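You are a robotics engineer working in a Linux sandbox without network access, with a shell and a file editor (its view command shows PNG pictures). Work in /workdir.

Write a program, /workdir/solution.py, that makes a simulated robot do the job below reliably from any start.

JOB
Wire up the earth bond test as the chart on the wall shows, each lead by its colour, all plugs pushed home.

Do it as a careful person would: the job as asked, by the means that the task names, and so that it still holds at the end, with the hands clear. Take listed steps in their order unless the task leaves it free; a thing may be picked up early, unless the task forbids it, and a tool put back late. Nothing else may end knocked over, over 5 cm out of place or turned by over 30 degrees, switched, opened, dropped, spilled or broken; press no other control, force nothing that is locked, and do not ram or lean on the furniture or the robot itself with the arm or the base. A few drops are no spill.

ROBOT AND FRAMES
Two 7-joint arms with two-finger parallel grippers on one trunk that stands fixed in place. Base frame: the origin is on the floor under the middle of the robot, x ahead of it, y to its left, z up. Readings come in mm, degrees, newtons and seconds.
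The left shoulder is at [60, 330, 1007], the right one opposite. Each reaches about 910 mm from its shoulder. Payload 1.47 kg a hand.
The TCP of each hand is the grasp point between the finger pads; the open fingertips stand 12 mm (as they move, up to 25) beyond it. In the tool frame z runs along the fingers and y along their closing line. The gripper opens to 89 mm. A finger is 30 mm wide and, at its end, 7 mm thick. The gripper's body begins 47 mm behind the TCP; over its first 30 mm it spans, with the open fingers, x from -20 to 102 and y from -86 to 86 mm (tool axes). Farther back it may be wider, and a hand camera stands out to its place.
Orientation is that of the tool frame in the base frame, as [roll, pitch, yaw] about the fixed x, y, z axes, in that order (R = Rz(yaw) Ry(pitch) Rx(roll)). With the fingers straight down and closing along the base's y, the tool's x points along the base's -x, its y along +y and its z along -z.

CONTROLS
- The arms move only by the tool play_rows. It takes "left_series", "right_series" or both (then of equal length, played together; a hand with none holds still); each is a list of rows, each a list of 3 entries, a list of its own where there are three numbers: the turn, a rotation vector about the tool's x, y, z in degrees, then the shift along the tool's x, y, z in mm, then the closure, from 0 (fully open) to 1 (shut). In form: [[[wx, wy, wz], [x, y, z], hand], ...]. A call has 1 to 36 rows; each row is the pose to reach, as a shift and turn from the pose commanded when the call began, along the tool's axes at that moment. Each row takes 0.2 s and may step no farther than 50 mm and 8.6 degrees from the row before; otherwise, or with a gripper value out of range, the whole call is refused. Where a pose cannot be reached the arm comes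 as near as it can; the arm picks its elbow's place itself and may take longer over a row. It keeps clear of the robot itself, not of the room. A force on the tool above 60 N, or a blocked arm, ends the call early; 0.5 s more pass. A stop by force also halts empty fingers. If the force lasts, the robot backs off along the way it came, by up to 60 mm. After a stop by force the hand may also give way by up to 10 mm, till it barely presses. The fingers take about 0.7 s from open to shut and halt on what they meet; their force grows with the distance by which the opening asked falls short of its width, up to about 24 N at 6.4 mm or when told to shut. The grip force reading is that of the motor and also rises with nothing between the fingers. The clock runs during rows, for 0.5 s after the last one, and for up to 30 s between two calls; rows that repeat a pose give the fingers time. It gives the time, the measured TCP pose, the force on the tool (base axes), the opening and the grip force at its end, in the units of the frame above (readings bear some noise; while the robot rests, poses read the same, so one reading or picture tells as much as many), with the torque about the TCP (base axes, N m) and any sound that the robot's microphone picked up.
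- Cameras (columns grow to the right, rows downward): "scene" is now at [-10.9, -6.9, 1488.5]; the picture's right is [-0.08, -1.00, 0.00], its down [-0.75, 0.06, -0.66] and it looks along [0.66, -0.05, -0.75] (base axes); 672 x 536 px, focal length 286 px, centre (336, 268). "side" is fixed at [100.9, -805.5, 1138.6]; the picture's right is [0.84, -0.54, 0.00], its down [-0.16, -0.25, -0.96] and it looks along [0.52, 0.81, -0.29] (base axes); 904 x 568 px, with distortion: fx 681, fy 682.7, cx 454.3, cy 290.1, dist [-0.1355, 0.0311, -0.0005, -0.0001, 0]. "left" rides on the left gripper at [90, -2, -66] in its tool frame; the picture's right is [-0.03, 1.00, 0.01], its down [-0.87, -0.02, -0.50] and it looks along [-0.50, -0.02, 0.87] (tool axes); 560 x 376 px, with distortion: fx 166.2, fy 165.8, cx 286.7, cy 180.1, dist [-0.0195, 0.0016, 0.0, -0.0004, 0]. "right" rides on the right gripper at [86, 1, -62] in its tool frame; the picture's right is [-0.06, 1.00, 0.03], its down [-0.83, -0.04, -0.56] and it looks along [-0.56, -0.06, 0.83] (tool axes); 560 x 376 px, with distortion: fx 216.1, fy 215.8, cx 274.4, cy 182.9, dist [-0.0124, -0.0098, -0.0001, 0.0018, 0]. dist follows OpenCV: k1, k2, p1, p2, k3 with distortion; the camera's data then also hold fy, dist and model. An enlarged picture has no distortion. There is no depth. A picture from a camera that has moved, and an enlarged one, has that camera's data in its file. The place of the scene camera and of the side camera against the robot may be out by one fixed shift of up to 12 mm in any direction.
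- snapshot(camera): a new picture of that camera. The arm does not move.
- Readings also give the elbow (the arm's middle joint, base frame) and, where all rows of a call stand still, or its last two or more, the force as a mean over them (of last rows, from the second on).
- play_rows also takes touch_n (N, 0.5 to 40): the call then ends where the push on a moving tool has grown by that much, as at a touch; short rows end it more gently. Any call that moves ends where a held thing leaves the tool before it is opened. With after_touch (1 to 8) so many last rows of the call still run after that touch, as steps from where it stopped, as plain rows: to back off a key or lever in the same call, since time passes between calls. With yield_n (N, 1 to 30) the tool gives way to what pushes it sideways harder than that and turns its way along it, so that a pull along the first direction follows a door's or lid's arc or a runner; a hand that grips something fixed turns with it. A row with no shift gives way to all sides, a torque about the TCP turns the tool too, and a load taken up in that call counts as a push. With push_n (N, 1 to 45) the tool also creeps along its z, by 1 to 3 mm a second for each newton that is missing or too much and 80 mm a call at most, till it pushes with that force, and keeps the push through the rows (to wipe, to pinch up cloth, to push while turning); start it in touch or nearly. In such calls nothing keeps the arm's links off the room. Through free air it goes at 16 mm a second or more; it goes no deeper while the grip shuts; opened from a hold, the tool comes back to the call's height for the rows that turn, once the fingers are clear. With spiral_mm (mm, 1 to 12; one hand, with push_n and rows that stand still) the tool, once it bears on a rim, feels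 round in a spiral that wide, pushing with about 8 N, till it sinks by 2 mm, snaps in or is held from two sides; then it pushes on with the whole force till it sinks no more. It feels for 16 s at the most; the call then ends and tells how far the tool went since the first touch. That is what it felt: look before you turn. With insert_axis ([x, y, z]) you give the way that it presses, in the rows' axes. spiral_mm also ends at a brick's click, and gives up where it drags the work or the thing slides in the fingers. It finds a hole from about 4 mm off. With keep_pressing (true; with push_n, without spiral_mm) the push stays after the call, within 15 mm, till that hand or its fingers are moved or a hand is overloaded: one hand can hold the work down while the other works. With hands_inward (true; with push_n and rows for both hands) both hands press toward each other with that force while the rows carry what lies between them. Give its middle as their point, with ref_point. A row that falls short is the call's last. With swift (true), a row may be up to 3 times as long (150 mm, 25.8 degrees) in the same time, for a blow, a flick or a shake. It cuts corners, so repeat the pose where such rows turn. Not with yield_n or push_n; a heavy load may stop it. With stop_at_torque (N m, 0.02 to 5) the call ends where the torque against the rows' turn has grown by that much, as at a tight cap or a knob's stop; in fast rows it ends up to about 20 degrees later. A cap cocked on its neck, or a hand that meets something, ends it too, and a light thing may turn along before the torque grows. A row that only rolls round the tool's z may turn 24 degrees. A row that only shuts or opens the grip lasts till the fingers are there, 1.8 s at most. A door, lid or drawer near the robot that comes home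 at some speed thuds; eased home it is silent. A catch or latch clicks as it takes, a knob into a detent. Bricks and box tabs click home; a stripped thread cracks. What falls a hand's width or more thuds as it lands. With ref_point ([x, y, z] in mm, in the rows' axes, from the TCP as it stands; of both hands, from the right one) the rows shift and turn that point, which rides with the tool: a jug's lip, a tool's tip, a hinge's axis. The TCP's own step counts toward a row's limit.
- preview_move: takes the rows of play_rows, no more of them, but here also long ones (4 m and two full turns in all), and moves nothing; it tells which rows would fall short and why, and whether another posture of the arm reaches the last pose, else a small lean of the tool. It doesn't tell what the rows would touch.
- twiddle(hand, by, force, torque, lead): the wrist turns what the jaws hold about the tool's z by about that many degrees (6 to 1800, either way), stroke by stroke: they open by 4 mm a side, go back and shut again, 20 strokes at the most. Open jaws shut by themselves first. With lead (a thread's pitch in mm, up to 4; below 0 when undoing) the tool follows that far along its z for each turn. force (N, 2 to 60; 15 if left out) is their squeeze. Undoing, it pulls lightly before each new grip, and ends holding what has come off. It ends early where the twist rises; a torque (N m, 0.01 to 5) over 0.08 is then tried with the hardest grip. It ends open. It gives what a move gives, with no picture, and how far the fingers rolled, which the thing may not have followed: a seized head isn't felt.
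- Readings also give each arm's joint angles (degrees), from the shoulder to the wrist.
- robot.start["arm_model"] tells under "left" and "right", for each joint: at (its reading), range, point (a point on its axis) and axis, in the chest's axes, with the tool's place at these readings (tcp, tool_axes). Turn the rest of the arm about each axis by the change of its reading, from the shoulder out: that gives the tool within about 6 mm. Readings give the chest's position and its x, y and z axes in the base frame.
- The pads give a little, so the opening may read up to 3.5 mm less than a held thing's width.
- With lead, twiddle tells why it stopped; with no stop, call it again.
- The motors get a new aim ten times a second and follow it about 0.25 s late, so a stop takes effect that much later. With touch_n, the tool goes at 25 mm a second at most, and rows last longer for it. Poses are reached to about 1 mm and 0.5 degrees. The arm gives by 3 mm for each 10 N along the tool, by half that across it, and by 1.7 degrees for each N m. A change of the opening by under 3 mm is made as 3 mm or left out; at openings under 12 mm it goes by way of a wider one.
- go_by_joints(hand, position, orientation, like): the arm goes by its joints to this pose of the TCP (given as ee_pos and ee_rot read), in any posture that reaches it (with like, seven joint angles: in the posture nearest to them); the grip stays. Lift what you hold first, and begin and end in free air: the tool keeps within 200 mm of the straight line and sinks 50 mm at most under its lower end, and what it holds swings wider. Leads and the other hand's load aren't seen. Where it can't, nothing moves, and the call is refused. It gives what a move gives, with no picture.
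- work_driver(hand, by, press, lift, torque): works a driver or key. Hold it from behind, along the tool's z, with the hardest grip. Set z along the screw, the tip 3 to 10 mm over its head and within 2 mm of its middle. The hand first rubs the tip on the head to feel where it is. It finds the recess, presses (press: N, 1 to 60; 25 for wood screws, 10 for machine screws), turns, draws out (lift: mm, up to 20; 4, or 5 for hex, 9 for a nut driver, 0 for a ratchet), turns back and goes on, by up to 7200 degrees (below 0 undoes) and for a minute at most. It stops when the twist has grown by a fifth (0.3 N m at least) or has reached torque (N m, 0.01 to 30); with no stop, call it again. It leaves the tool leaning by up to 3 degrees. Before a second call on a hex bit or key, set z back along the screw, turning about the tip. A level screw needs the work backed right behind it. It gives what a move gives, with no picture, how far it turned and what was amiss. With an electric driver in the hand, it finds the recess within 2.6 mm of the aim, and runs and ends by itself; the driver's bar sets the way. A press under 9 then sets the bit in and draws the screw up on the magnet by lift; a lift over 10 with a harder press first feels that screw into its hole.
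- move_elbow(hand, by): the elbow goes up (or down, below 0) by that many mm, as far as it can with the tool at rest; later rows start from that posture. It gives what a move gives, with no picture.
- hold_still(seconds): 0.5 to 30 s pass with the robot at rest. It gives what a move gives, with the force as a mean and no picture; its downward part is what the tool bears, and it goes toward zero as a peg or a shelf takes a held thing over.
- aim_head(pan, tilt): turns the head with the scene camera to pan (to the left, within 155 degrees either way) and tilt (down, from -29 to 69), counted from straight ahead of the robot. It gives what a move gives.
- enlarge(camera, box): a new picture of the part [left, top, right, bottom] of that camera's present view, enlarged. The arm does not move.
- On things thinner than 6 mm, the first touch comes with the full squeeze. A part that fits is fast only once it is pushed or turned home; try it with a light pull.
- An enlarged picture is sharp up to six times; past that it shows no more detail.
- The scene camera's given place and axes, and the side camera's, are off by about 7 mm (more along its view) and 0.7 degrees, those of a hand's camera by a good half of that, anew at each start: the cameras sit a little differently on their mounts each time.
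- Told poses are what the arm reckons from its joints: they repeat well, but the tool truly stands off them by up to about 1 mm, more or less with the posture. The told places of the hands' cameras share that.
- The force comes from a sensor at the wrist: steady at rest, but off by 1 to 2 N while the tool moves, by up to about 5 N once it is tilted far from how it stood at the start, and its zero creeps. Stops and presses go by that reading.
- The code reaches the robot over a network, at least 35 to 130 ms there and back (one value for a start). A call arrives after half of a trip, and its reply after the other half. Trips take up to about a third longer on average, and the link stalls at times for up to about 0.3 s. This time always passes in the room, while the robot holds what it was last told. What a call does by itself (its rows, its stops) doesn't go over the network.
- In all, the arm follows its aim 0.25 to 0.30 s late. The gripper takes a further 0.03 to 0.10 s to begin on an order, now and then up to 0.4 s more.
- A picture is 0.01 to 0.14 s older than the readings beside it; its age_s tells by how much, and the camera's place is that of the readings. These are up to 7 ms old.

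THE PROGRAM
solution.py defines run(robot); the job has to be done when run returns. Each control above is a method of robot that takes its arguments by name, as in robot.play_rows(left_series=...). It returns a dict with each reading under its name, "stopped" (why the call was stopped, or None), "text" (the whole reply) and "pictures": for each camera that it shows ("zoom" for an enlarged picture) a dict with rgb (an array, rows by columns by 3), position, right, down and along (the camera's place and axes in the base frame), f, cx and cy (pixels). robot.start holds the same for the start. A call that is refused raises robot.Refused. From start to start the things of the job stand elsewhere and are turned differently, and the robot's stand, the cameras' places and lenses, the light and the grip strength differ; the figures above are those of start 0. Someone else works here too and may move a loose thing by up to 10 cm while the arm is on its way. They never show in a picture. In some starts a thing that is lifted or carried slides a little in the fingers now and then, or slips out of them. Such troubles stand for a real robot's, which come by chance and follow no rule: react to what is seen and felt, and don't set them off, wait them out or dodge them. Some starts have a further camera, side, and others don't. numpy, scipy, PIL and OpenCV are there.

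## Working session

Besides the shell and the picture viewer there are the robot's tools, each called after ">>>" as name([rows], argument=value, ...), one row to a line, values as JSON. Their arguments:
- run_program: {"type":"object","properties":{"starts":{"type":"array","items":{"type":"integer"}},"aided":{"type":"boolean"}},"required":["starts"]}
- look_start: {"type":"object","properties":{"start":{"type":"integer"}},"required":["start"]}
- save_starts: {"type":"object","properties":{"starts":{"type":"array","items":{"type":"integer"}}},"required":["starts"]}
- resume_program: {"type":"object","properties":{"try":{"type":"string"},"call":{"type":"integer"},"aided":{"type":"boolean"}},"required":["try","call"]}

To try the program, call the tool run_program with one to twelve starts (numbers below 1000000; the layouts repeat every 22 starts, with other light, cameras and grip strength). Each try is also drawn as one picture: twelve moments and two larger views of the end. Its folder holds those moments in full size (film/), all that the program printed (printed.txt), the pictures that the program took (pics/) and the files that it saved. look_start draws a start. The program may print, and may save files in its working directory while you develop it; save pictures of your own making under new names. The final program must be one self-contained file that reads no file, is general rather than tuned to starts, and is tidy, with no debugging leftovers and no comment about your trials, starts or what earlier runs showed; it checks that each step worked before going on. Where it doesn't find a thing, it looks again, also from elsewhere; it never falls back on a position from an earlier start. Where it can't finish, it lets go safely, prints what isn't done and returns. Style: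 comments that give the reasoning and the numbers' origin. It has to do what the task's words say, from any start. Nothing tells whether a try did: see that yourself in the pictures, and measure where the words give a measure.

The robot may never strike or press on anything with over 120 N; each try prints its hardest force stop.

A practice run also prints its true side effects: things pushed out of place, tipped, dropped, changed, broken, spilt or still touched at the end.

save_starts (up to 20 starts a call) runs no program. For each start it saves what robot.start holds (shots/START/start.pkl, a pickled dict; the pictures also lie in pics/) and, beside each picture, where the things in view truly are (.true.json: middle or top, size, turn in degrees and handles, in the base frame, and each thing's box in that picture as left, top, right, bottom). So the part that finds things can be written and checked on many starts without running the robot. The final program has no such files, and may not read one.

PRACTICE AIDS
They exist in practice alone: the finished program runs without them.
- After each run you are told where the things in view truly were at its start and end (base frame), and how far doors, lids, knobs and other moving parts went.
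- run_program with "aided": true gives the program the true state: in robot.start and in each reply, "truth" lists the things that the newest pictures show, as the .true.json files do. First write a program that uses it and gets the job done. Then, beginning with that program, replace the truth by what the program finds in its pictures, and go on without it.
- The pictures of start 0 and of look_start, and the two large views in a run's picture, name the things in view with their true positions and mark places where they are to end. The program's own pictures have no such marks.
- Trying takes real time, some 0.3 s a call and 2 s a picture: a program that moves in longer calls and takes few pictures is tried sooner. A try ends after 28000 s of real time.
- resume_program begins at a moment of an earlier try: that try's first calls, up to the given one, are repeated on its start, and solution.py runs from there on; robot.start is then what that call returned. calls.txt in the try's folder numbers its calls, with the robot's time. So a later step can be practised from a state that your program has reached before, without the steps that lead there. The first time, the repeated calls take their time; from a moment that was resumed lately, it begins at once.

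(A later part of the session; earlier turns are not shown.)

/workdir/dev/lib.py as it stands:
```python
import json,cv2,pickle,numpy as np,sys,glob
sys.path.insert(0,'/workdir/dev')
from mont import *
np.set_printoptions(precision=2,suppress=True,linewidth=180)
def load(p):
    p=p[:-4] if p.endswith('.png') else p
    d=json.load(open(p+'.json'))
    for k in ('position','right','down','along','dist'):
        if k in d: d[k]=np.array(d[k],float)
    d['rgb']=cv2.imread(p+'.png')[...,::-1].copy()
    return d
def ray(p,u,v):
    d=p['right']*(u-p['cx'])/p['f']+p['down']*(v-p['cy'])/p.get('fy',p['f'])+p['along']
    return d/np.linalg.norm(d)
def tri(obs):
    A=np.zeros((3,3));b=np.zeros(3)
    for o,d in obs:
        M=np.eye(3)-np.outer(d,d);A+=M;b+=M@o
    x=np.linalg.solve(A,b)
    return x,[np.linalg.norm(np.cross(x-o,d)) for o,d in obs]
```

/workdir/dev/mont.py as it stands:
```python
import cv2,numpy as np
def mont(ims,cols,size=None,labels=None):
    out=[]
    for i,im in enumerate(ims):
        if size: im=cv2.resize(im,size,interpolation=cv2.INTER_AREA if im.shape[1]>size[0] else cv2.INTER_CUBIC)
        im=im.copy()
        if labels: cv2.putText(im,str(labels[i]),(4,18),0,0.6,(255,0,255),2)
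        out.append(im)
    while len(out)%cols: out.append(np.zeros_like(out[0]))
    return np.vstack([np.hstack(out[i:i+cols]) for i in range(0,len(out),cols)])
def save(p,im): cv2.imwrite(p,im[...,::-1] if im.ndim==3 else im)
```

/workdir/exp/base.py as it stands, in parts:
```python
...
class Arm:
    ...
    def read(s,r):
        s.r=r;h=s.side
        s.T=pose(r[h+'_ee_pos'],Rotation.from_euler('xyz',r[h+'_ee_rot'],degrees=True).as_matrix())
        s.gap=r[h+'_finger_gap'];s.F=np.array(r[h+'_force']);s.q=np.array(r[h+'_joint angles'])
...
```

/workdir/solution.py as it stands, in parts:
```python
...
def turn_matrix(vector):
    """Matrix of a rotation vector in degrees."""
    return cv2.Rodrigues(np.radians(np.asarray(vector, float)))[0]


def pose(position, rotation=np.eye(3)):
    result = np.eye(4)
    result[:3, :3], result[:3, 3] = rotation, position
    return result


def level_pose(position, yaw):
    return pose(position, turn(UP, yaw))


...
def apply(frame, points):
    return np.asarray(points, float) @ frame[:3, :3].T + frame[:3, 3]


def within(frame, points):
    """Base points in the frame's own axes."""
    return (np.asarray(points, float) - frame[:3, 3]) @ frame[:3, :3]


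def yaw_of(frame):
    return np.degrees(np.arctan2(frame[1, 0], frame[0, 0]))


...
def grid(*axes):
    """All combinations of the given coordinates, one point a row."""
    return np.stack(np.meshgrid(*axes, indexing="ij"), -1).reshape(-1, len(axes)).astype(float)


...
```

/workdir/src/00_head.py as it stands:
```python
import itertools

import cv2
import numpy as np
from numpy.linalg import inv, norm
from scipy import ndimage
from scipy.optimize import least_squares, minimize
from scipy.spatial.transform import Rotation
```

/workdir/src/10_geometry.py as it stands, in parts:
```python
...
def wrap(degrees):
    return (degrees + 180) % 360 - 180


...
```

```bash
cd /workdir; cat > src/05_constants.py <<'E'
COLOURS = ("green", "red", "black", "yellow", "blue")

# The eleven sockets lie in one level row. Offsets (mm, to the left of socket 3), the rings' radius
# and their colours were measured in hand-camera pictures; the row's place is found at each start.
SOCKET_NAMES = ("E", "+", "-", "1", "2", "3", "4", "5", "HI", "LO", "mA")
SOCKET_OFFSETS = np.array([245, 205, 165, 80, 40, 0, -40, -80, -165, -205, -245.0])
RING_RADIUS = 11.2
PANEL_RGB, WHITE_RGB = (62, 76, 80), (185, 188, 182)
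RING_RGB = np.array([(50, 135, 70), (165, 55, 70), (52, 52, 52), *[WHITE_RGB] * 5,
                     (205, 160, 65), (55, 105, 165), WHITE_RGB])


E
cat > src/30_view.py <<'E'
# ---------------------------------------------------------------- pictures

class View:
    """An undistorted picture with its camera.

    The correction is the camera's mounting error: a shift (mm) and a turn (degrees) in its own axes.
    """

    def __init__(self, picture, correction=np.zeros(6)):
        self.rgb = np.asarray(picture["rgb"], np.float32)
        self.focal = picture["f"]
        self.centre = np.array([picture["cx"], picture["cy"]]) - 0.5     # as an array index
        self.size = np.array(self.rgb.shape[1::-1])
        self.told = pose(picture["position"],
                         np.column_stack([picture["right"], picture["down"], picture["along"]]))
        self.correct(correction)

    def correct(self, correction):
        self.frame = self.told @ pose(correction[:3], turn_matrix(correction[3:]))
        self.eye = self.frame[:3, 3]

    def project(self, points):
        local = within(self.frame, points)
        return local[..., :2] / np.maximum(local[..., 2:], 1) * self.focal + self.centre

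    def shows(self, points, margin=0):
        pixels = self.project(points)
        return np.all((pixels >= margin) & (pixels <= self.size - 1 - margin), axis=-1)

    def pixel_size(self, point):
        """Millimetres a pixel at that point."""
        return within(self.frame, point)[2] / self.focal

    def at(self, pixels, image=None):
        """Values of the picture, or of an image made from it, at a 2-D array of pixels."""
        pixels = pixels.astype(np.float32)
        return cv2.remap(self.rgb if image is None else image, pixels[..., 0], pixels[..., 1],
                         cv2.INTER_LINEAR, borderMode=cv2.BORDER_REPLICATE)

    def sample(self, points, image=None):
        return self.at(self.project(points), image)


def log_colour(rgb):
    """Differences of these don't change with a camera's gain or cast; the offset damps dark grain."""
    return np.log(np.asarray(rgb, np.float32) + 12)


def disc(diameter):
    size = int(round(diameter)) | 1
    return cv2.getStructuringElement(cv2.MORPH_ELLIPSE, (size, size))


def opened(mask, diameter):
    """The parts of a mask that are at least that many pixels thick."""
    return cv2.morphologyEx(mask.astype(np.uint8), cv2.MORPH_OPEN, disc(diameter)) > 0


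E
cat > src/40_sockets.py <<'E'
# ---------------------------------------------------------------- sockets and chart

def match_row(view, guess, reach, yaws, heights):
    """Search round a guess for the row's pattern of rings on a dark panel.

    Gives the share of the pattern that matched and the row's frame: x into the sockets, y along the row.
    """
    step = 2.5
    ahead = np.arange(-reach[0], reach[0] + 1, step)
    count = int(reach[1] / step)
    border = int((SOCKET_OFFSETS[0] + 25) / step)
    across = np.arange(-count - border, count + border + 1) * step
    contrasts = log_colour(RING_RGB) - log_colour(PANEL_RGB)
    best = (-np.inf, guess)
    for yaw, height in itertools.product(yaws, heights):
        frame = guess @ level_pose([0, 0, height], yaw)
        points = apply(frame, grid(ahead, across, [0])).reshape(len(ahead), -1, 3)
        image, seen = log_colour(view.sample(points)), view.shows(points)
        score = 0
        for (offset, contrast), side in itertools.product(zip(SOCKET_OFFSETS, contrasts), (-1, 1)):
            # 5 mm from a socket's middle is on its ring, 20 mm is on the bare panel.
            ring, panel = (np.arange(2 * count + 1) + border + int((offset + side * d) / step)
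                           for d in (5, 20))
            gain = norm(contrast) - norm(image[:, ring] - image[:, panel] - contrast, axis=-1)
            score = score + np.clip(gain, -0.2, 0.6) * seen[:, ring] * seen[:, panel]
        i, j = np.unravel_index(score.argmax(), score.shape)
        share = score[i, j] / (2 * 0.6 * len(SOCKET_OFFSETS))
        if share > best[0]:
            best = (share, frame @ pose([ahead[i], across[border + j], 0]))
    return best


def find_ring(view, socket, reach):
    """Pixel of the middle of the ring within reach mm of a socket's frame, or None if it's hidden.

    Each ring has a light rim, so whatever its colour, brightness falls outward at its edge.
    """
    angles = np.linspace(0, 2 * np.pi, 48, endpoint=False)
    spokes = np.column_stack([np.zeros_like(angles), np.cos(angles), np.sin(angles)])
    if not view.shows(apply(socket, spokes * (RING_RADIUS + 2))).all():
        return None
    brightness = log_colour(view.rgb.max(axis=2))
    shifts = np.arange(-reach, reach + 0.1, 0.5)
    middles = grid([0], shifts, shifts)
    inner, outer = (view.sample(apply(socket, middles[:, None] + spokes * (RING_RADIUS + d)), brightness)
                    for d in (-0.6, 1.2))
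    middle = middles[np.clip(inner - outer, -0.3, 0.3).sum(axis=1).argmax()]

    radii = RING_RADIUS + np.arange(-2, 2.01, 0.1)
    profiles = view.sample(apply(socket, middle + spokes[:, None] * radii[:, None]), brightness)
    fall = -ndimage.gaussian_filter1d(np.exp(profiles), 2.5, axis=1, order=1) / 0.1
    edges, clear = radii[fall.argmax(axis=1)], fall.max(axis=1) > 0.08 * np.exp(profiles[:, -1])
    # The radius as a short Fourier series: its first terms are the shift of the middle, the second
    # let the ring look oval while the panel's depth is still uncertain.
    terms = np.column_stack([np.cos(angles), np.sin(angles), np.ones_like(angles),
                             np.cos(2 * angles), np.sin(2 * angles)])
    good = clear
    for tolerance in (1.0, 0.6, 0.4):
        fit = np.linalg.lstsq(terms[good], edges[good], rcond=None)[0]
        good = clear & (np.abs(terms @ fit - edges) < tolerance)
    if good.mean() < 0.85 or abs(fit[2] - RING_RADIUS) > 1.3:
        return None
    return view.project(apply(socket, middle + [0, fit[0], fit[1]]))


class Survey:
    """The sockets and one camera's mounting error, fitted together to all rings that it has seen.

    Each hand has its own, so that its arm's small errors are the same in looking as in plugging.
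    """

    def __init__(self, row):
        self.row = row
        self.correction = np.zeros(6)
        self.deviations = np.zeros((len(SOCKET_OFFSETS), 3))
        self.sightings = []

    def socket(self, index):
        return self.row @ pose(self.deviations[index] + [0, SOCKET_OFFSETS[index], 0])

    def add(self, view, reach):
        """Note the rings in a view and give their number."""
        rings = {i: find_ring(view, self.socket(i), reach) for i in range(len(SOCKET_OFFSETS))}
        rings = {i: pixel for i, pixel in rings.items() if pixel is not None}
        if rings:
            self.sightings.append((view, list(rings), np.array(list(rings.values()))))
        return len(rings)

    def misses(self):
        """How far each ring was seen from where it is reckoned to be, in mm."""
        misses = []
        for view, indices, pixels in self.sightings:
            view.correct(self.correction)
            places = np.array([self.socket(i)[:3, 3] for i in indices])
            misses.append((view.project(places) - pixels) * within(view.frame, places)[:, 2:] / view.focal)
        return np.vstack(misses)

    def adjust(self, mount=(4, 0.4), row=(100, 20)):
        """Least squares; mount and row say how far each may plausibly be off (mm, degrees)."""
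        prior = np.r_[self.row[:3, 3], yaw_of(self.row), np.zeros(6 + self.deviations.size)]
        spread = np.r_[[row[0]] * 3, row[1], np.repeat(mount, 3), np.full(self.deviations.size, 0.4)]

        def residuals(steps):
            values = prior + steps * spread
            self.row = level_pose(values[:3], values[3])
            self.correction, self.deviations = values[4:10], values[10:].reshape(-1, 3)
            return np.r_[self.misses().ravel() / 0.2, steps]

        residuals(least_squares(residuals, np.zeros(len(prior)), loss="soft_l1", f_scale=2).x)


E
cat > dev/build.sh <<'E'
#!/bin/bash
cd /workdir; cat src/*.py > dev/sol.py
if [ -n "$1" ]; then cat dev/sol.py $1 > solution.py; else cp dev/sol.py solution.py; fi
python3 -m py_compile solution.py
E
chmod +x dev/build.sh; dev/build.sh; cat > dev/t_row.py <<'E'
from lib import *
from sol import *
import time
rows={};ims=[];ch=[]
for d in sorted(glob.glob('/workdir/runs/007_*')):
    fs=sorted(glob.glob(d+'/pics/*.png'))[-4:]
    v=View(load(fs[0]));t=time.time()
    sh,row=match_row(v,pose([700,0,785]),(220,350),np.arange(-27,28,1.5),[0])
    z=View(load(fs[3]))
    sh2,row2=match_row(z,row,(50,20),np.arange(-2,2.1,1),np.arange(-30,31,10))
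    S=Survey(row2);n=S.add(z,6);S.adjust(mount=(1e-3,1e-3))
    print(d[-7:],round(sh,2),round(sh2,2),row[:3,3],n,S.row[:3,3],round(yaw_of(S.row),1),abs(S.misses()).max().round(2),round(time.time()-t,1))
    rows[d]=S.row
    P=apply(S.row,grid(np.arange(220,-400,-2),np.arange(680,-680,-2),[-43])).reshape(310,-1,3)
    a,b=View(load(fs[1])),View(load(fs[2]))
    ims.append(np.where(a.shows(P)[...,None],a.sample(P),b.sample(P)*b.shows(P)[...,None]).astype(np.uint8))
    P=apply(S.row,grid([200],np.arange(400,-400,-2),np.arange(400,-50,-2))).reshape(400,-1,3).transpose(1,0,2)
    ch.append(z.sample(P).astype(np.uint8))
pickle.dump(rows,open('/workdir/dev/rows.pkl','wb'))
save('/workdir/view/a.png',mont(ims[:9],3))
save('/workdir/view/b.png',mont(ch[:6],3))
E
python3 dev/t_row.py
```

```text
_start1 0.88 0.91 [673.76 -17.11 785.  ] 1 [671.12 -17.26 782.87] 4.4 0.0 1.9Traceback (most recent call last):
  File "/workdir/dev/t_row.py", line 11, in <module>
    S=Survey(row2);n=S.add(z,6);S.adjust(mount=(1e-3,1e-3))
                                ~~~~~~~~^^^^^^^^^^^^^^^^^^^
  File "/workdir/dev/sol.py", line 342, in adjust
    residuals(least_squares(residuals, np.zeros(len(prior)), loss="soft_l1", f_scale=2).x)
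              ~~~~~~~~~~~~~^^^^^^^^^^^^^^^^^^^^^^^^^^^^^^^^^^^^^^^^^^^^^^^^^^^^^^^^^^^^
    return func(*args, **kwargs)
    vector_fun = VectorFunction(
        fun_wrapped,
    ...<6 lines>...
        workers=workers
    )
    self._update_fun()
    ~~~~~~~~~~~~~~~~^^
    self.f = self.fun_wrapped(xp_copy(self.x))
             ~~~~~~~~~~~~~~~~^^^^^^^^^^^^^^^^^
    return np.atleast_1d(self.fun(x))
                         ~~~~~~~~^^^
    return self.f(x, *self.args, **self.kwargs)
           ~~~~~~^^^^^^^^^^^^^^^^^^^^^^^^^^^^^^
  File "/workdir/dev/sol.py", line 340, in residuals
    return np.r_[self.misses().ravel() / 0.2, steps]
                 ~~~~~~~~~~~^^
  File "/workdir/dev/sol.py", line 329, in misses
    return np.vstack(misses)
           ~~~~~~~~~^^^^^^^^
    return _nx.concatenate(arrs, 0, dtype=dtype, casting=casting)
           ~~~~~~~~~~~~~~~^^^^^^^^^^^^^^^^^^^^^^^^^^^^^^^^^^^^^^^
ValueError: need at least one array to concatenate
```

View /workdir/view/a.png

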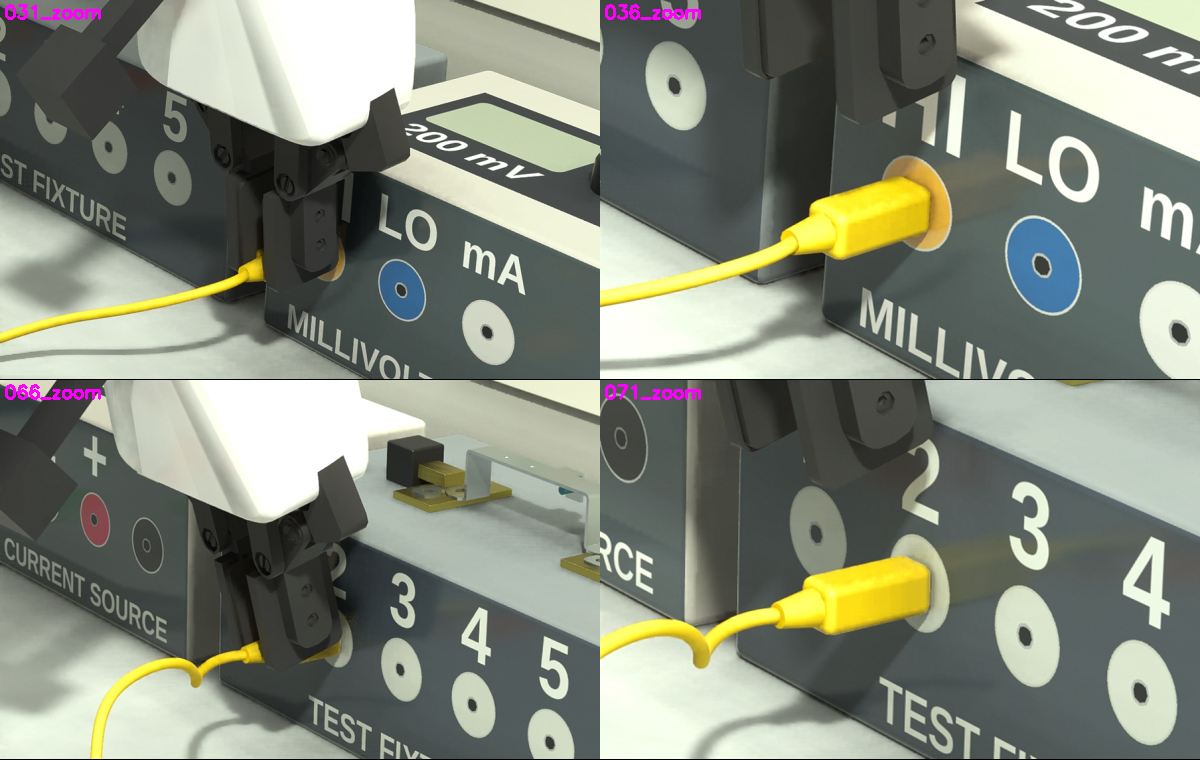

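View /workdir/view/b.png

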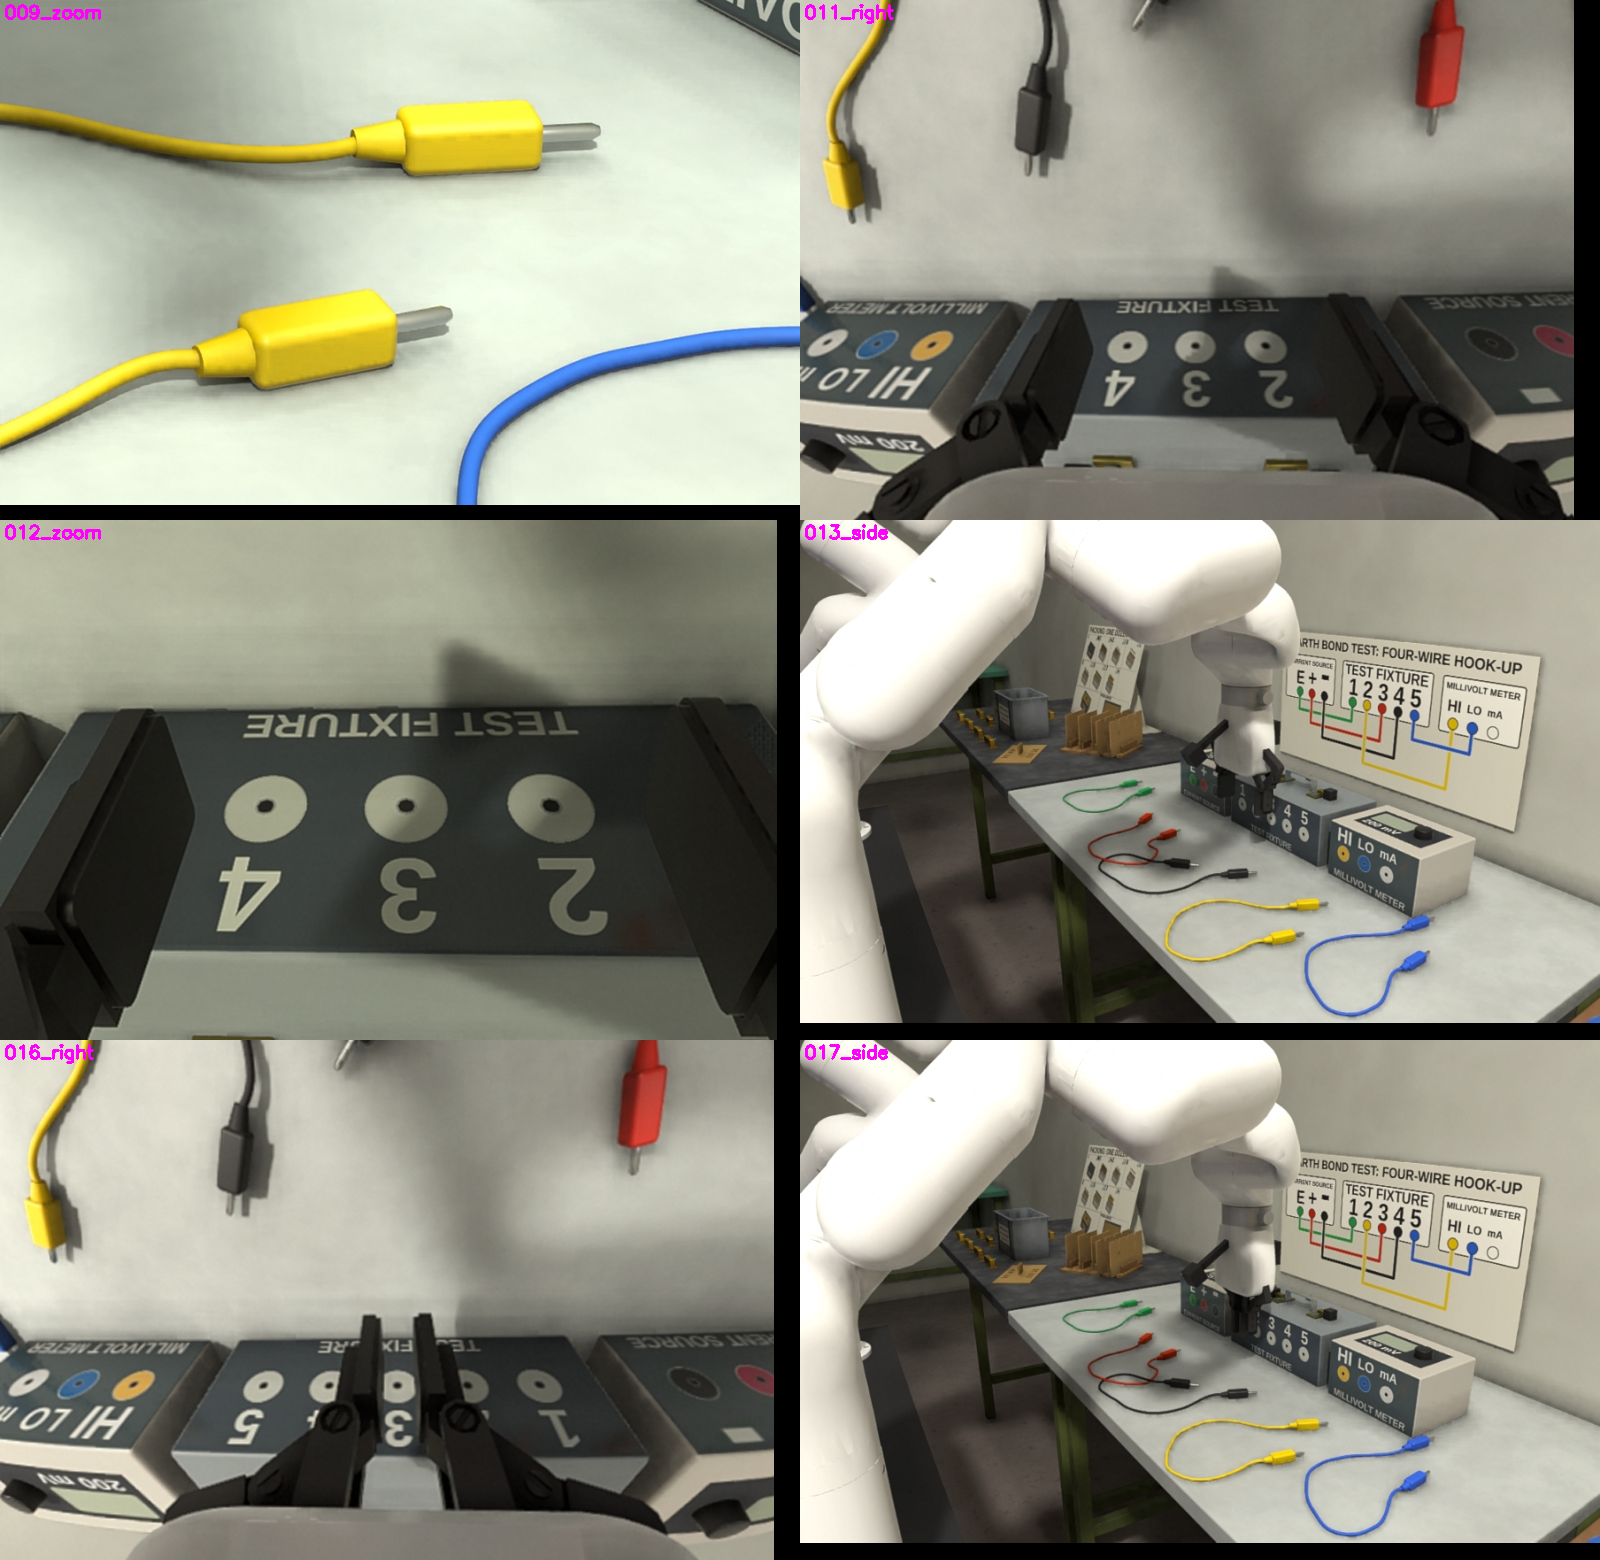

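```bash
cd /workdir; python3 - <<'E'
s=open('src/40_sockets.py').read()
s=s.replace("""    brightness = log_colour(view.rgb.max(axis=2))
    shifts""","""    brightness = log_colour(view.rgb.max(axis=2))
    coarseness = max(1, view.pixel_size(socket[:3, 3]) / 0.5)
    shifts""")
s=s.replace("for d in (-0.6, 1.2))","for d in (-0.6 * coarseness, 1.2 * coarseness))")
s=s.replace("np.exp(profiles), 2.5, axis=1","np.exp(profiles), 2.5 * coarseness, axis=1")
s=s.replace("< tolerance)","< tolerance * coarseness)")
open('src/40_sockets.py','w').write(s)
E
dev/build.sh; python3 dev/t_row.py 2>&1 | tail -13
```

```text
_start1 0.88 0.91 [673.76 -17.11 785.  ] 7 [680.47 -18.74 773.25] 4.2 0.06 1.7
start10 0.91 0.88 [718.61 157.81 785.  ] 1 [736.46 157.35 773.73] 5.6 0.0 1.6
start12 0.88 0.86 [692.13   4.4  785.  ] 1 [699.59   1.54 772.42] 5.3 0.0 1.6
start14 0.83 0.84 [638.94 138.21 785.  ] 9 [633.49 139.82 795.65] 6.6 0.04 1.7
start16 0.89 0.87 [631.33  51.82 785.  ] 6 [639.98  53.47 773.58] -2.5 0.03 1.6
_start2 0.87 0.84 [638.11  85.41 785.  ] 8 [640.24  82.86 777.72] 4.0 0.08 1.6
start20 0.83 0.9 [609.72 105.17 785.  ] 7 [626.55 106.47 765.15] 2.2 0.04 1.7
start21 0.91 0.92 [615. -85. 785.] 8 [612.33 -85.72 789.48] 1.1 0.07 1.7
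_start3 0.91 0.9 [620.5  -11.68 785.  ] 8 [622.45 -15.16 788.99] 3.2 0.06 1.6
_start4 0.91 0.89 [610.24 120.83 785.  ] 6 [616.05 124.78 772.81] 4.0 0.1 1.6
_start5 0.9 0.91 [598.54 -14.58 785.  ] 7 [596.13 -14.71 785.18] -3.8 0.04 1.6
_start9 0.83 0.85 [686.38 109.27 785.  ] 5 [696.8  109.46 771.8 ] 4.6 0.03 1.6
```

View /workdir/view/a.png

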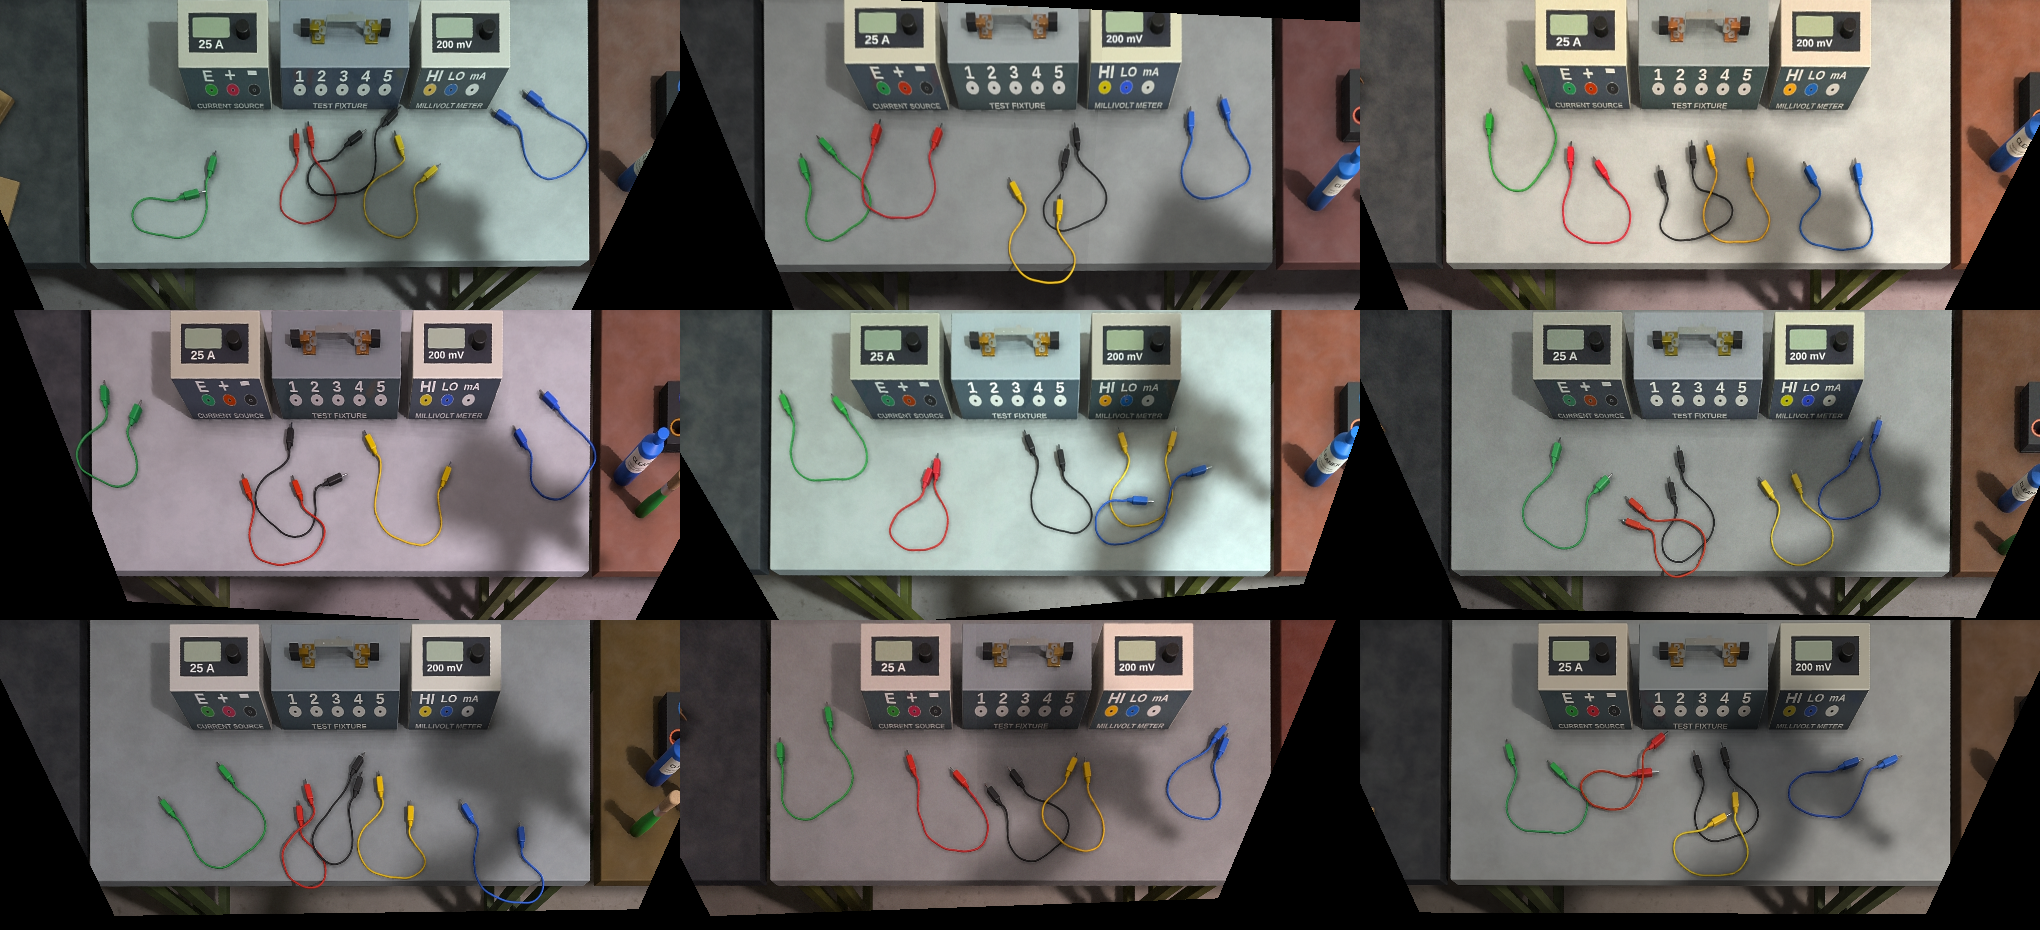

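View /workdir/view/b.png

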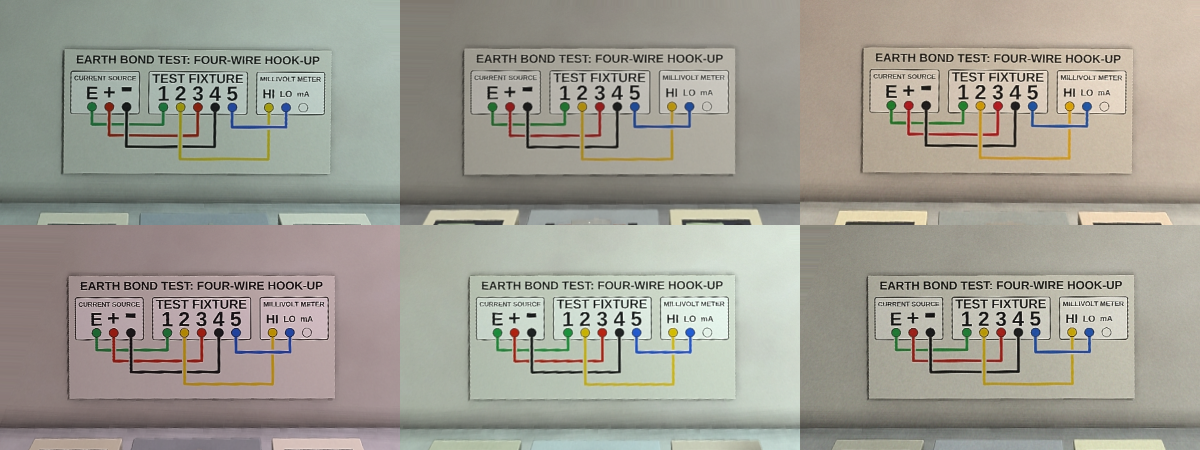

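```bash
cd /workdir; cat >> src/05_constants.py <<'E'
E
python3 - <<'E'
s=open('/workdir/src/05_constants.py').read().rstrip('\n')
s+='''

# The furniture in the row's frame (x into the sockets, y to the left, z up, origin at socket 3), as
# measured in rectified pictures. Boxes are given by two corners.
SOCKET_HEIGHT = 43
BENCH_FRONT, BENCH_SIDE, WALL = -305, 500, 200
INSTRUMENTS = ((0, -282, -SOCKET_HEIGHT), (115, 282, 47))
OBSTACLES = np.array([INSTRUMENTS,
                      ((30, -265, 0), (95, 265, 75)),             # knobs and the specimen on top
                      ((WALL, -900, -99), (400, 900, 900)),
                      ((-400, 520, -99), (WALL, 900, 130)),       # things on the neighbouring benches
                      ((-400, -900, -99), (WALL, -520, 130))], float)

# A plug's frame has its origin where the pin leaves the square body, and x along the pin (mm).
PIN, BODY, BOOT, PLUG_WIDTH = 14, 30, 10, 12
CABLE_WIDTH, CABLE_LENGTH = 4, 340


'''
open('/workdir/src/05_constants.py','w').write(s)
E
cat > src/35_colour.py <<'E'
def colour_masks(rgb, known, thickest):
    """How much each pixel looks like each of COLOURS, from 0 to 1, on a mostly neutral ground.

    The ground gives the white balance. Black is told from shadow by its brightness against the ground
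    right beside it (a closing, wider than the thickest thing in pixels): black has about a third of
    that, a lead's shadow about two thirds.
    """
    ground = np.median(rgb[known], axis=0) + 1
    balanced = cv2.GaussianBlur((rgb / ground).astype(np.float32), (0, 0), 0.7)
    hue, _, value = cv2.split(cv2.cvtColor(balanced, cv2.COLOR_RGB2HSV))
    vivid = np.clip(((value - balanced.min(axis=2)) / (value + 0.12) - 0.2) / 0.2, 0, 1)
    grey = balanced.mean(axis=2)
    beside = cv2.morphologyEx(grey, cv2.MORPH_CLOSE, disc(thickest))
    masks = {"black": np.clip((0.56 - grey / (beside + 1e-3)) / 0.16, 0, 1) * (1 - vivid)}
    for colour, middle, width in (("red", -5, 31), ("yellow", 51, 25), ("green", 130, 50), ("blue", 225, 40)):
        masks[colour] = vivid * (np.abs(wrap(hue - middle)) < width)
    return {colour: (mask * known).astype(np.float32) for colour, mask in masks.items()}


E
cat > src/45_chart.py <<'E'
def read_chart(view, row):
    """The two sockets of each colour from the dots on the chart, or None.

    The chart draws the sockets in one line, spaced like the real ones, each in its lead's colour.
    """
    across, heights = np.arange(330, -330, -1.0), np.arange(330, 60, -1.0)
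    points = apply(row, grid([WALL], across, heights)).reshape(len(across), -1, 3)
    seen = view.shows(points)
    if seen.mean() < 0.5:
        return None
    dots = []
    for colour, mask in colour_masks(view.sample(points), seen, 35).items():
        # The dots are some 18 mm wide; lines and letters are under 9.
        _, _, boxes, middles = cv2.connectedComponentsWithStats(opened(mask > 0.5, 11).astype(np.uint8))
        dots += [(middle[1], middle[0], colour) for box, middle in zip(boxes[1:], middles[1:])
                 if max(box[2:4]) < 30]
    level = np.median([dot[1] for dot in dots]) if dots else 0
    dots = sorted(dot for dot in dots if abs(dot[1] - level) < 12)
    if sorted(dot[2] for dot in dots) != sorted(2 * COLOURS):
        return None
    places = np.array([dot[0] for dot in dots])
    for used in itertools.combinations(range(len(SOCKET_OFFSETS)), len(dots)):
        offsets = SOCKET_OFFSETS[list(used)]
        if np.abs(np.polyval(np.polyfit(offsets, places, 1), offsets) - places).max() < 6:
            return {colour: [i for i, dot in zip(used, dots) if dot[2] == colour] for colour in COLOURS}
    return None


E
cat > src/50_map.py <<'E'
# ---------------------------------------------------------------- plugs and leads on the bench

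def round_section(x, radius):
    angles = np.linspace(0, 2 * np.pi, 12, endpoint=False)
    return np.column_stack([np.full(12, x), radius * np.cos(angles), radius * np.sin(angles)])


# The coloured parts of a plug as convex point sets: the body with its edges rounded by about a
# millimetre, the tapered boot, and the first bit of cable. The last two tell back from front.
PLUG_PARTS = (np.vstack([grid([-BODY + cut[0], -cut[0]], [cut[1] - 6, 6 - cut[1]], [cut[2] - 6, 6 - cut[2]])
                         for cut in 1 - np.eye(3)]),
              np.vstack([round_section(-BODY, 4.5), round_section(-BODY - BOOT, 3)]),
              np.vstack([round_section(-BODY - BOOT - x, CABLE_WIDTH / 2) for x in (0, 8)]))


@dataclass(eq=False)
class Plug:
    colour: str
    frame: np.ndarray
    quality: float          # share of its outline that is filled with its colour, less the bare share
    course: np.ndarray      # points along the plug and its cable, COURSE_STEP apart from the origin on


COURSE_STEP = 5


class BenchMap:
    """Pictures from one place, redrawn as seen from above at the height of a lying plug's axis."""

    def __init__(self, views, row, low, high, step, seated=(), hand=None):
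        """low and high are corners in the row's frame; seated plugs and the hand's points are left out."""
        self.frame = row @ pose([*low, PLUG_WIDTH / 2 - SOCKET_HEIGHT])
        self.step, self.eye = step, views[0].eye
        xs, ys = (np.arange(a, b, step) for a, b in zip(low, high))
        self.shape = (len(xs), len(ys))
        points = apply(self.frame, grid(xs - low[0], ys - low[1], [0])).reshape(*self.shape, 3)
        on_bench = ((xs > BENCH_FRONT + 3) & (xs < WALL - 20))[:, None] & (np.abs(ys) < BENCH_SIDE - 5)
        hiding = [apply(row, grid(*np.transpose(INSTRUMENTS) + [-1.5, 1.5]))]
        in_sight = on_bench & ~self.outline(hiding)

        self.known = np.zeros(self.shape, bool)
        self.masks = {colour: np.zeros(self.shape, np.float32) for colour in COLOURS}
        for view in views:
            seen = in_sight & view.shows(points)
            if hand is not None:
                seen &= view.project(points)[..., 1] < view.project(hand)[:, 1].min() - 5
            if seen.any():
                for colour, mask in colour_masks(view.sample(points), seen, 36 / step).items():
                    self.masks[colour][~self.known] = mask[~self.known]
                self.known |= seen
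        self.seated = self.outline([apply(socket, grid([-BODY - BOOT, 0], [-9, 9], [-9, 9]))
                                    for socket in seated])

    def cells(self, points):
        """Where points appear in the map, as (row, column): a raised one shifts away from the camera."""
        local, eye = within(self.frame, points), within(self.frame, self.eye)
        return (eye[:2] + (local - eye)[..., :2] * eye[2] / (eye[2] - local[..., 2:])) / self.step

    def place(self, cell):
        return apply(self.frame, [cell[0] * self.step, cell[1] * self.step, 0])

    def read(self, image, points):
        return ndimage.map_coordinates(image.astype(np.float32, copy=False),
                                       np.moveaxis(self.cells(points), -1, 0), order=1)

    def outline(self, solids, shape=None, origin=0):
        """The cells that convex solids cover, in the map or in a window of it."""
        image = np.zeros(shape or self.shape, np.uint8)
        for solid in solids:
            corners = np.round((self.cells(solid) - origin)[:, ::-1] * 16).astype(np.int32)
            cv2.fillConvexPoly(image, cv2.convexHull(corners), 1, shift=4)
        return image > 0

    def others(self, colour):
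        return np.max([mask for name, mask in self.masks.items() if name != colour], axis=0)

    def evidence(self, colour):
        """1 on this colour, -1 on bare bench, about 0 where it could be hidden."""
        own = self.masks[colour]
        return ((2 * own - 1 + 0.8 * np.minimum(self.others(colour), 1 - own)) * self.known).astype(np.float32)

    def plugs(self, colour):
        """The loose plugs of a colour, the clearest first."""
        evidence = self.evidence(colour)
        thick = opened((self.masks[colour] > 0.4) & ~self.seated, 7 / self.step)
        # A cable across a plug cuts it in two; the dilation joins the halves.
        blobs, count = ndimage.label(cv2.dilate(thick.astype(np.uint8), disc(9 / self.step)))
        found = []
        for label in range(1, count + 1):
            cells = np.argwhere((blobs == label) & thick)
            if len(cells) * self.step ** 2 > 0.4 * BODY * PLUG_WIDTH:
                found += self.fit_plugs(evidence * ~self.seated, cells)
        return [Plug(colour, frame, quality, self.trace(evidence, frame))
                for quality, frame in sorted(found, key=lambda fit: -fit[0]) if quality > 0.35]

    def fit_plugs(self, evidence, cells):
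        """Explain a blob by one plug, or by two that touch. Gives (quality, frame) for each."""
        half = int(40 / self.step)
        low = np.maximum(cells.min(axis=0) - half, 0)
        high = cells.max(axis=0) + half
        window = evidence[low[0]:high[0], low[1]:high[1]]
        middle = cells.mean(axis=0)
        allowed = np.zeros(window.shape, np.uint8)
        allowed[tuple((cells - low).T)] = 1
        allowed = cv2.dilate(allowed, disc(7 / self.step))

        def frame_at(cell, yaw):
            return level_pose(self.place(cell), yaw) @ pose([BODY / 2, 0, 0])

        def covered(frame, shape=window.shape, origin=low):
            return self.outline([apply(frame, part) for part in PLUG_PARTS], shape, origin)

        @functools.cache
        def template(yaw):
            image = covered(frame_at(middle, yaw), (2 * half + 1,) * 2, middle - half).astype(np.float32)
            return cv2.GaussianBlur(image / image.sum(), (0, 0), 1)

        def best_at(image, yaw):
            score = cv2.filter2D(image, -1, template(yaw), borderType=cv2.BORDER_CONSTANT) * allowed
            cell = np.unravel_index(score.argmax(), score.shape)
            return score[cell], yaw, frame_at(low + cell, yaw)

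        def best(image, yaws=range(0, 360, 10)):
            return max((best_at(image, yaw) for yaw in yaws), key=lambda fit: fit[0])

        def refined(image, fit):
            return best(image, range(fit[1] - 8, fit[1] + 9, 2))

        def without(fit):
            return np.where(covered(fit[2]), np.minimum(window, 0), window)

        fits = [refined(window, best(window))]
        if best(without(fits[0]))[0] > 0.3:
            pairs = []
            for first in sorted((best_at(window, yaw) for yaw in range(0, 360, 20)), key=lambda fit: -fit[0])[:8]:
                second = best(without(first))
                for _ in range(2):
                    first = refined(without(second), first)
                    second = refined(without(first), second)
                pairs.append((window[covered(first[2]) | covered(second[2])].sum(), [first, second]))
            pair = max(pairs, key=lambda pair: pair[0])[1]
            if min(fit[0] for fit in pair) > 0.45:
                fits = pair
        return [(window[covered(frame)].mean(), frame) for _, _, frame in fits]

    def trace(self, evidence, frame):
        """Follow the cable back from a plug by a beam search that favours its colour and gentle bends."""
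        straight = apply(frame, grid(-np.arange(0, BODY + BOOT + 1, COURSE_STEP), [0], [0]))
        paths, scores = straight[None], np.zeros(1)
        headings = np.array([np.radians(yaw_of(frame) + 180)])
        bends = np.radians(np.arange(-24, 25, 6))
        ridge = cv2.GaussianBlur(evidence, (0, 0), 1 / self.step)
        for index in range(26):
            parents = np.repeat(np.arange(len(paths)), len(bends))
            bend = np.tile(bends, len(paths))
            headings = headings[parents] + bend
            # Over its first 40 mm the cable sinks from the plug's axis to the bench.
            ends = paths[parents, -1] + COURSE_STEP * np.column_stack(
                [np.cos(headings), np.sin(headings), np.full(len(bend), -0.1 * (index < 8))])
            scores = scores[parents] + self.read(ridge, ends) - 3 * bend ** 2
            keep = np.argsort(-scores)[:80]
            paths = np.concatenate([paths[parents[keep]], ends[keep, None]], axis=1)
            headings, scores = headings[keep], scores[keep]
        lost = self.read(ridge, paths[0]) < -0.5
        lost[:len(straight)] = False
        twice = np.flatnonzero(lost[:-1] & lost[1:])
        return paths[0][:twice[0]] if len(twice) else paths[0]


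E
sed -i 's/^import itertools/import functools\nimport itertools\nfrom dataclasses import dataclass/' src/00_head.py
dev/build.sh; cat >> dev/lib.py <<'E'
def true_plugs(things):
    out=[]
    for t in things:
        if 'plug' in t['name']:
            a=np.radians(t['yaw']+90);out.append((t['name'].split()[0],np.array(t['centre'])+13*np.array([np.cos(a),np.sin(a),0]),t['yaw']+90))
    return out
def start_truth(s):
    th={}
    for f in glob.glob(f'/workdir/shots/{s}/pics/*.true.json'):
        for t in json.load(open(f))['things']: th[(t['name'],tuple(t['centre']))]=t
    return true_plugs(th.values())
CC={'green':(0,170,0),'red':(255,0,0),'black':(0,0,0),'yellow':(240,200,0),'blue':(0,80,255)}
def draw_map(m,plugs=()):
    from sol import apply,PLUG_PARTS
    im=np.where(m.known[...,None],235,170)*np.ones(3)
    for c,k in m.masks.items(): im=im*(1-k[...,None])+k[...,None]*np.array(CC[c])
    im=im.astype(np.uint8).copy()
    for p in plugs:
        for part in PLUG_PARTS[:2]:
            cv2.polylines(im,[cv2.convexHull(np.round(m.cells(apply(p.frame,part))[:,::-1]).astype(np.int32))],True,(255,0,255),1)
        cv2.polylines(im,[np.round(m.cells(np.vstack([apply(p.frame,[14,0,0]),p.course]))[:,::-1]).astype(np.int32)],False,(0,255,255),1)
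    return im[::-1,::-1].copy()
E
cat > dev/t_map.py <<'E'
from lib import *
from sol import *
import time
rows=pickle.load(open('/workdir/dev/rows.pkl','rb'));ims=[]
for d,row in rows.items():
    fs=sorted(glob.glob(d+'/pics/*.png'))[-4:];t=time.time()
    ch=read_chart(View(load(fs[3])),row)
    m=BenchMap([View(load(f)) for f in fs[1:3]],row,(-320,-510),(150,510),1)
    T=start_truth(int(d.split('start')[1]));o='';al=[]
    for c in COLOURS:
        for p in m.plugs(c):
            al.append(p)
            _,q,y=min((x for x in T if x[0]==c),key=lambda x:norm(x[1]-p.frame[:3,3]))
            o+=f" {c[:3]} {p.quality:.2f}/{norm((p.frame[:3,3]-q)[:2]):.0f}/{wrap(yaw_of(p.frame)-y):.0f}"
    print(d[-7:],ch=={'green':[0,3],'red':[1,5],'black':[2,6],'yellow':[4,8],'blue':[7,9]},round(time.time()-t,1),o)
    ims.append(draw_map(m,al)[50:])
save('/workdir/view/a.png',mont([ims[i] for i in (0,1,4,6,7,8)],2,(900,370)))
E
python3 dev/t_map.py 2>&1 | tail -13
```

```text
_start1 True 1.3  gre 0.67/2/-3 gre 0.64/4/0 red 0.85/5/-1 red 0.84/8/-5 bla 0.54/8/5 bla 0.50/10/0 yel 0.84/15/-3 yel 0.77/12/-3 blu 0.74/19/-9 blu 0.71/18/0
start10 True 1.2  gre 0.78/22/-6 gre 0.76/19/4 red 0.89/20/3 red 0.88/21/-2 bla 0.71/21/-4 bla 0.63/19/4 yel 0.97/19/-4 yel 0.93/19/0 blu 0.84/27/-6 blu 0.80/23/1
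start12 True 1.4  gre 0.76/22/3 gre 0.68/23/-2 red 0.91/19/3 red 0.85/17/-3 bla 0.76/15/1 bla 0.55/16/-3 yel 0.90/16/2 yel 0.89/15/-4 blu 0.82/14/-2 blu 0.74/14/1
start14 True 1.3  gre 0.74/21/5 gre 0.73/20/1 red 0.90/13/-3 red 0.89/16/5 bla 0.75/16/3 bla 0.62/14/2 yel 0.92/12/-1 yel 0.88/14/1 blu 0.78/12/-3 blu 0.75/11/1
start16 True 1.8  gre 0.74/3/-2 gre 0.65/5/5 red 0.92/2/-3 red 0.85/2/2 bla 0.87/2/-1 bla 0.79/3/0 yel 0.91/6/-3 yel 0.85/7/-1 blu 0.75/7/4 blu 0.67/9/0
_start2 True 1.3  gre 0.70/9/4 gre 0.68/11/3 red 0.82/14/-4 red 0.76/13/1 bla 0.80/12/-3 bla 0.80/11/1 yel 0.85/14/0 yel 0.82/16/-3 blu 0.82/15/3 blu 0.73/16/-5
start20 True 1.2  gre 0.81/9/2 gre 0.79/8/-5 red 0.91/9/2 red 0.89/8/-2 bla 0.55/11/4 yel 0.95/10/2 yel 0.95/10/0 blu 0.82/9/1 blu 0.78/9/-2
start21 True 2.1  gre 0.73/18/5 gre 0.71/18/0 red 0.88/19/1 red 0.85/18/-3 bla 0.43/20/-3 bla 0.38/20/1 yel 0.93/20/3 yel 0.89/20/-3 blu 0.90/1/-19 blu 0.89/22/-3
_start3 True 1.4  gre 0.73/2/-5 gre 0.72/3/6 red 0.84/5/5 red 0.83/3/-2 bla 0.48/1/-3 yel 0.90/4/2 yel 0.88/1/-5 blu 0.82/1/-2 blu 0.77/4/5
_start4 True 1.3  gre 0.72/11/6 gre 0.69/13/0 red 0.84/16/3 red 0.80/15/1 bla 0.71/16/6 bla 0.68/17/-3 yel 0.94/21/0 yel 0.91/22/-2 blu 0.76/23/-3 blu 0.76/22/2
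_start5 True 1.3  gre 0.77/13/3 gre 0.72/11/-3 red 0.85/9/6 red 0.82/10/-1 bla 0.56/10/-2 yel 0.93/6/1 yel 0.90/6/6 blu 0.82/6/-4 blu 0.74/6/2
_start9 True 1.4  gre 0.70/7/3 gre 0.69/6/0 red 0.85/4/-3 red 0.80/5/0 bla 0.64/2/-3 bla 0.51/1/2 yel 0.91/2/3 yel 0.90/3/-1 blu 0.73/4/-3 blu 0.71/4/1
```

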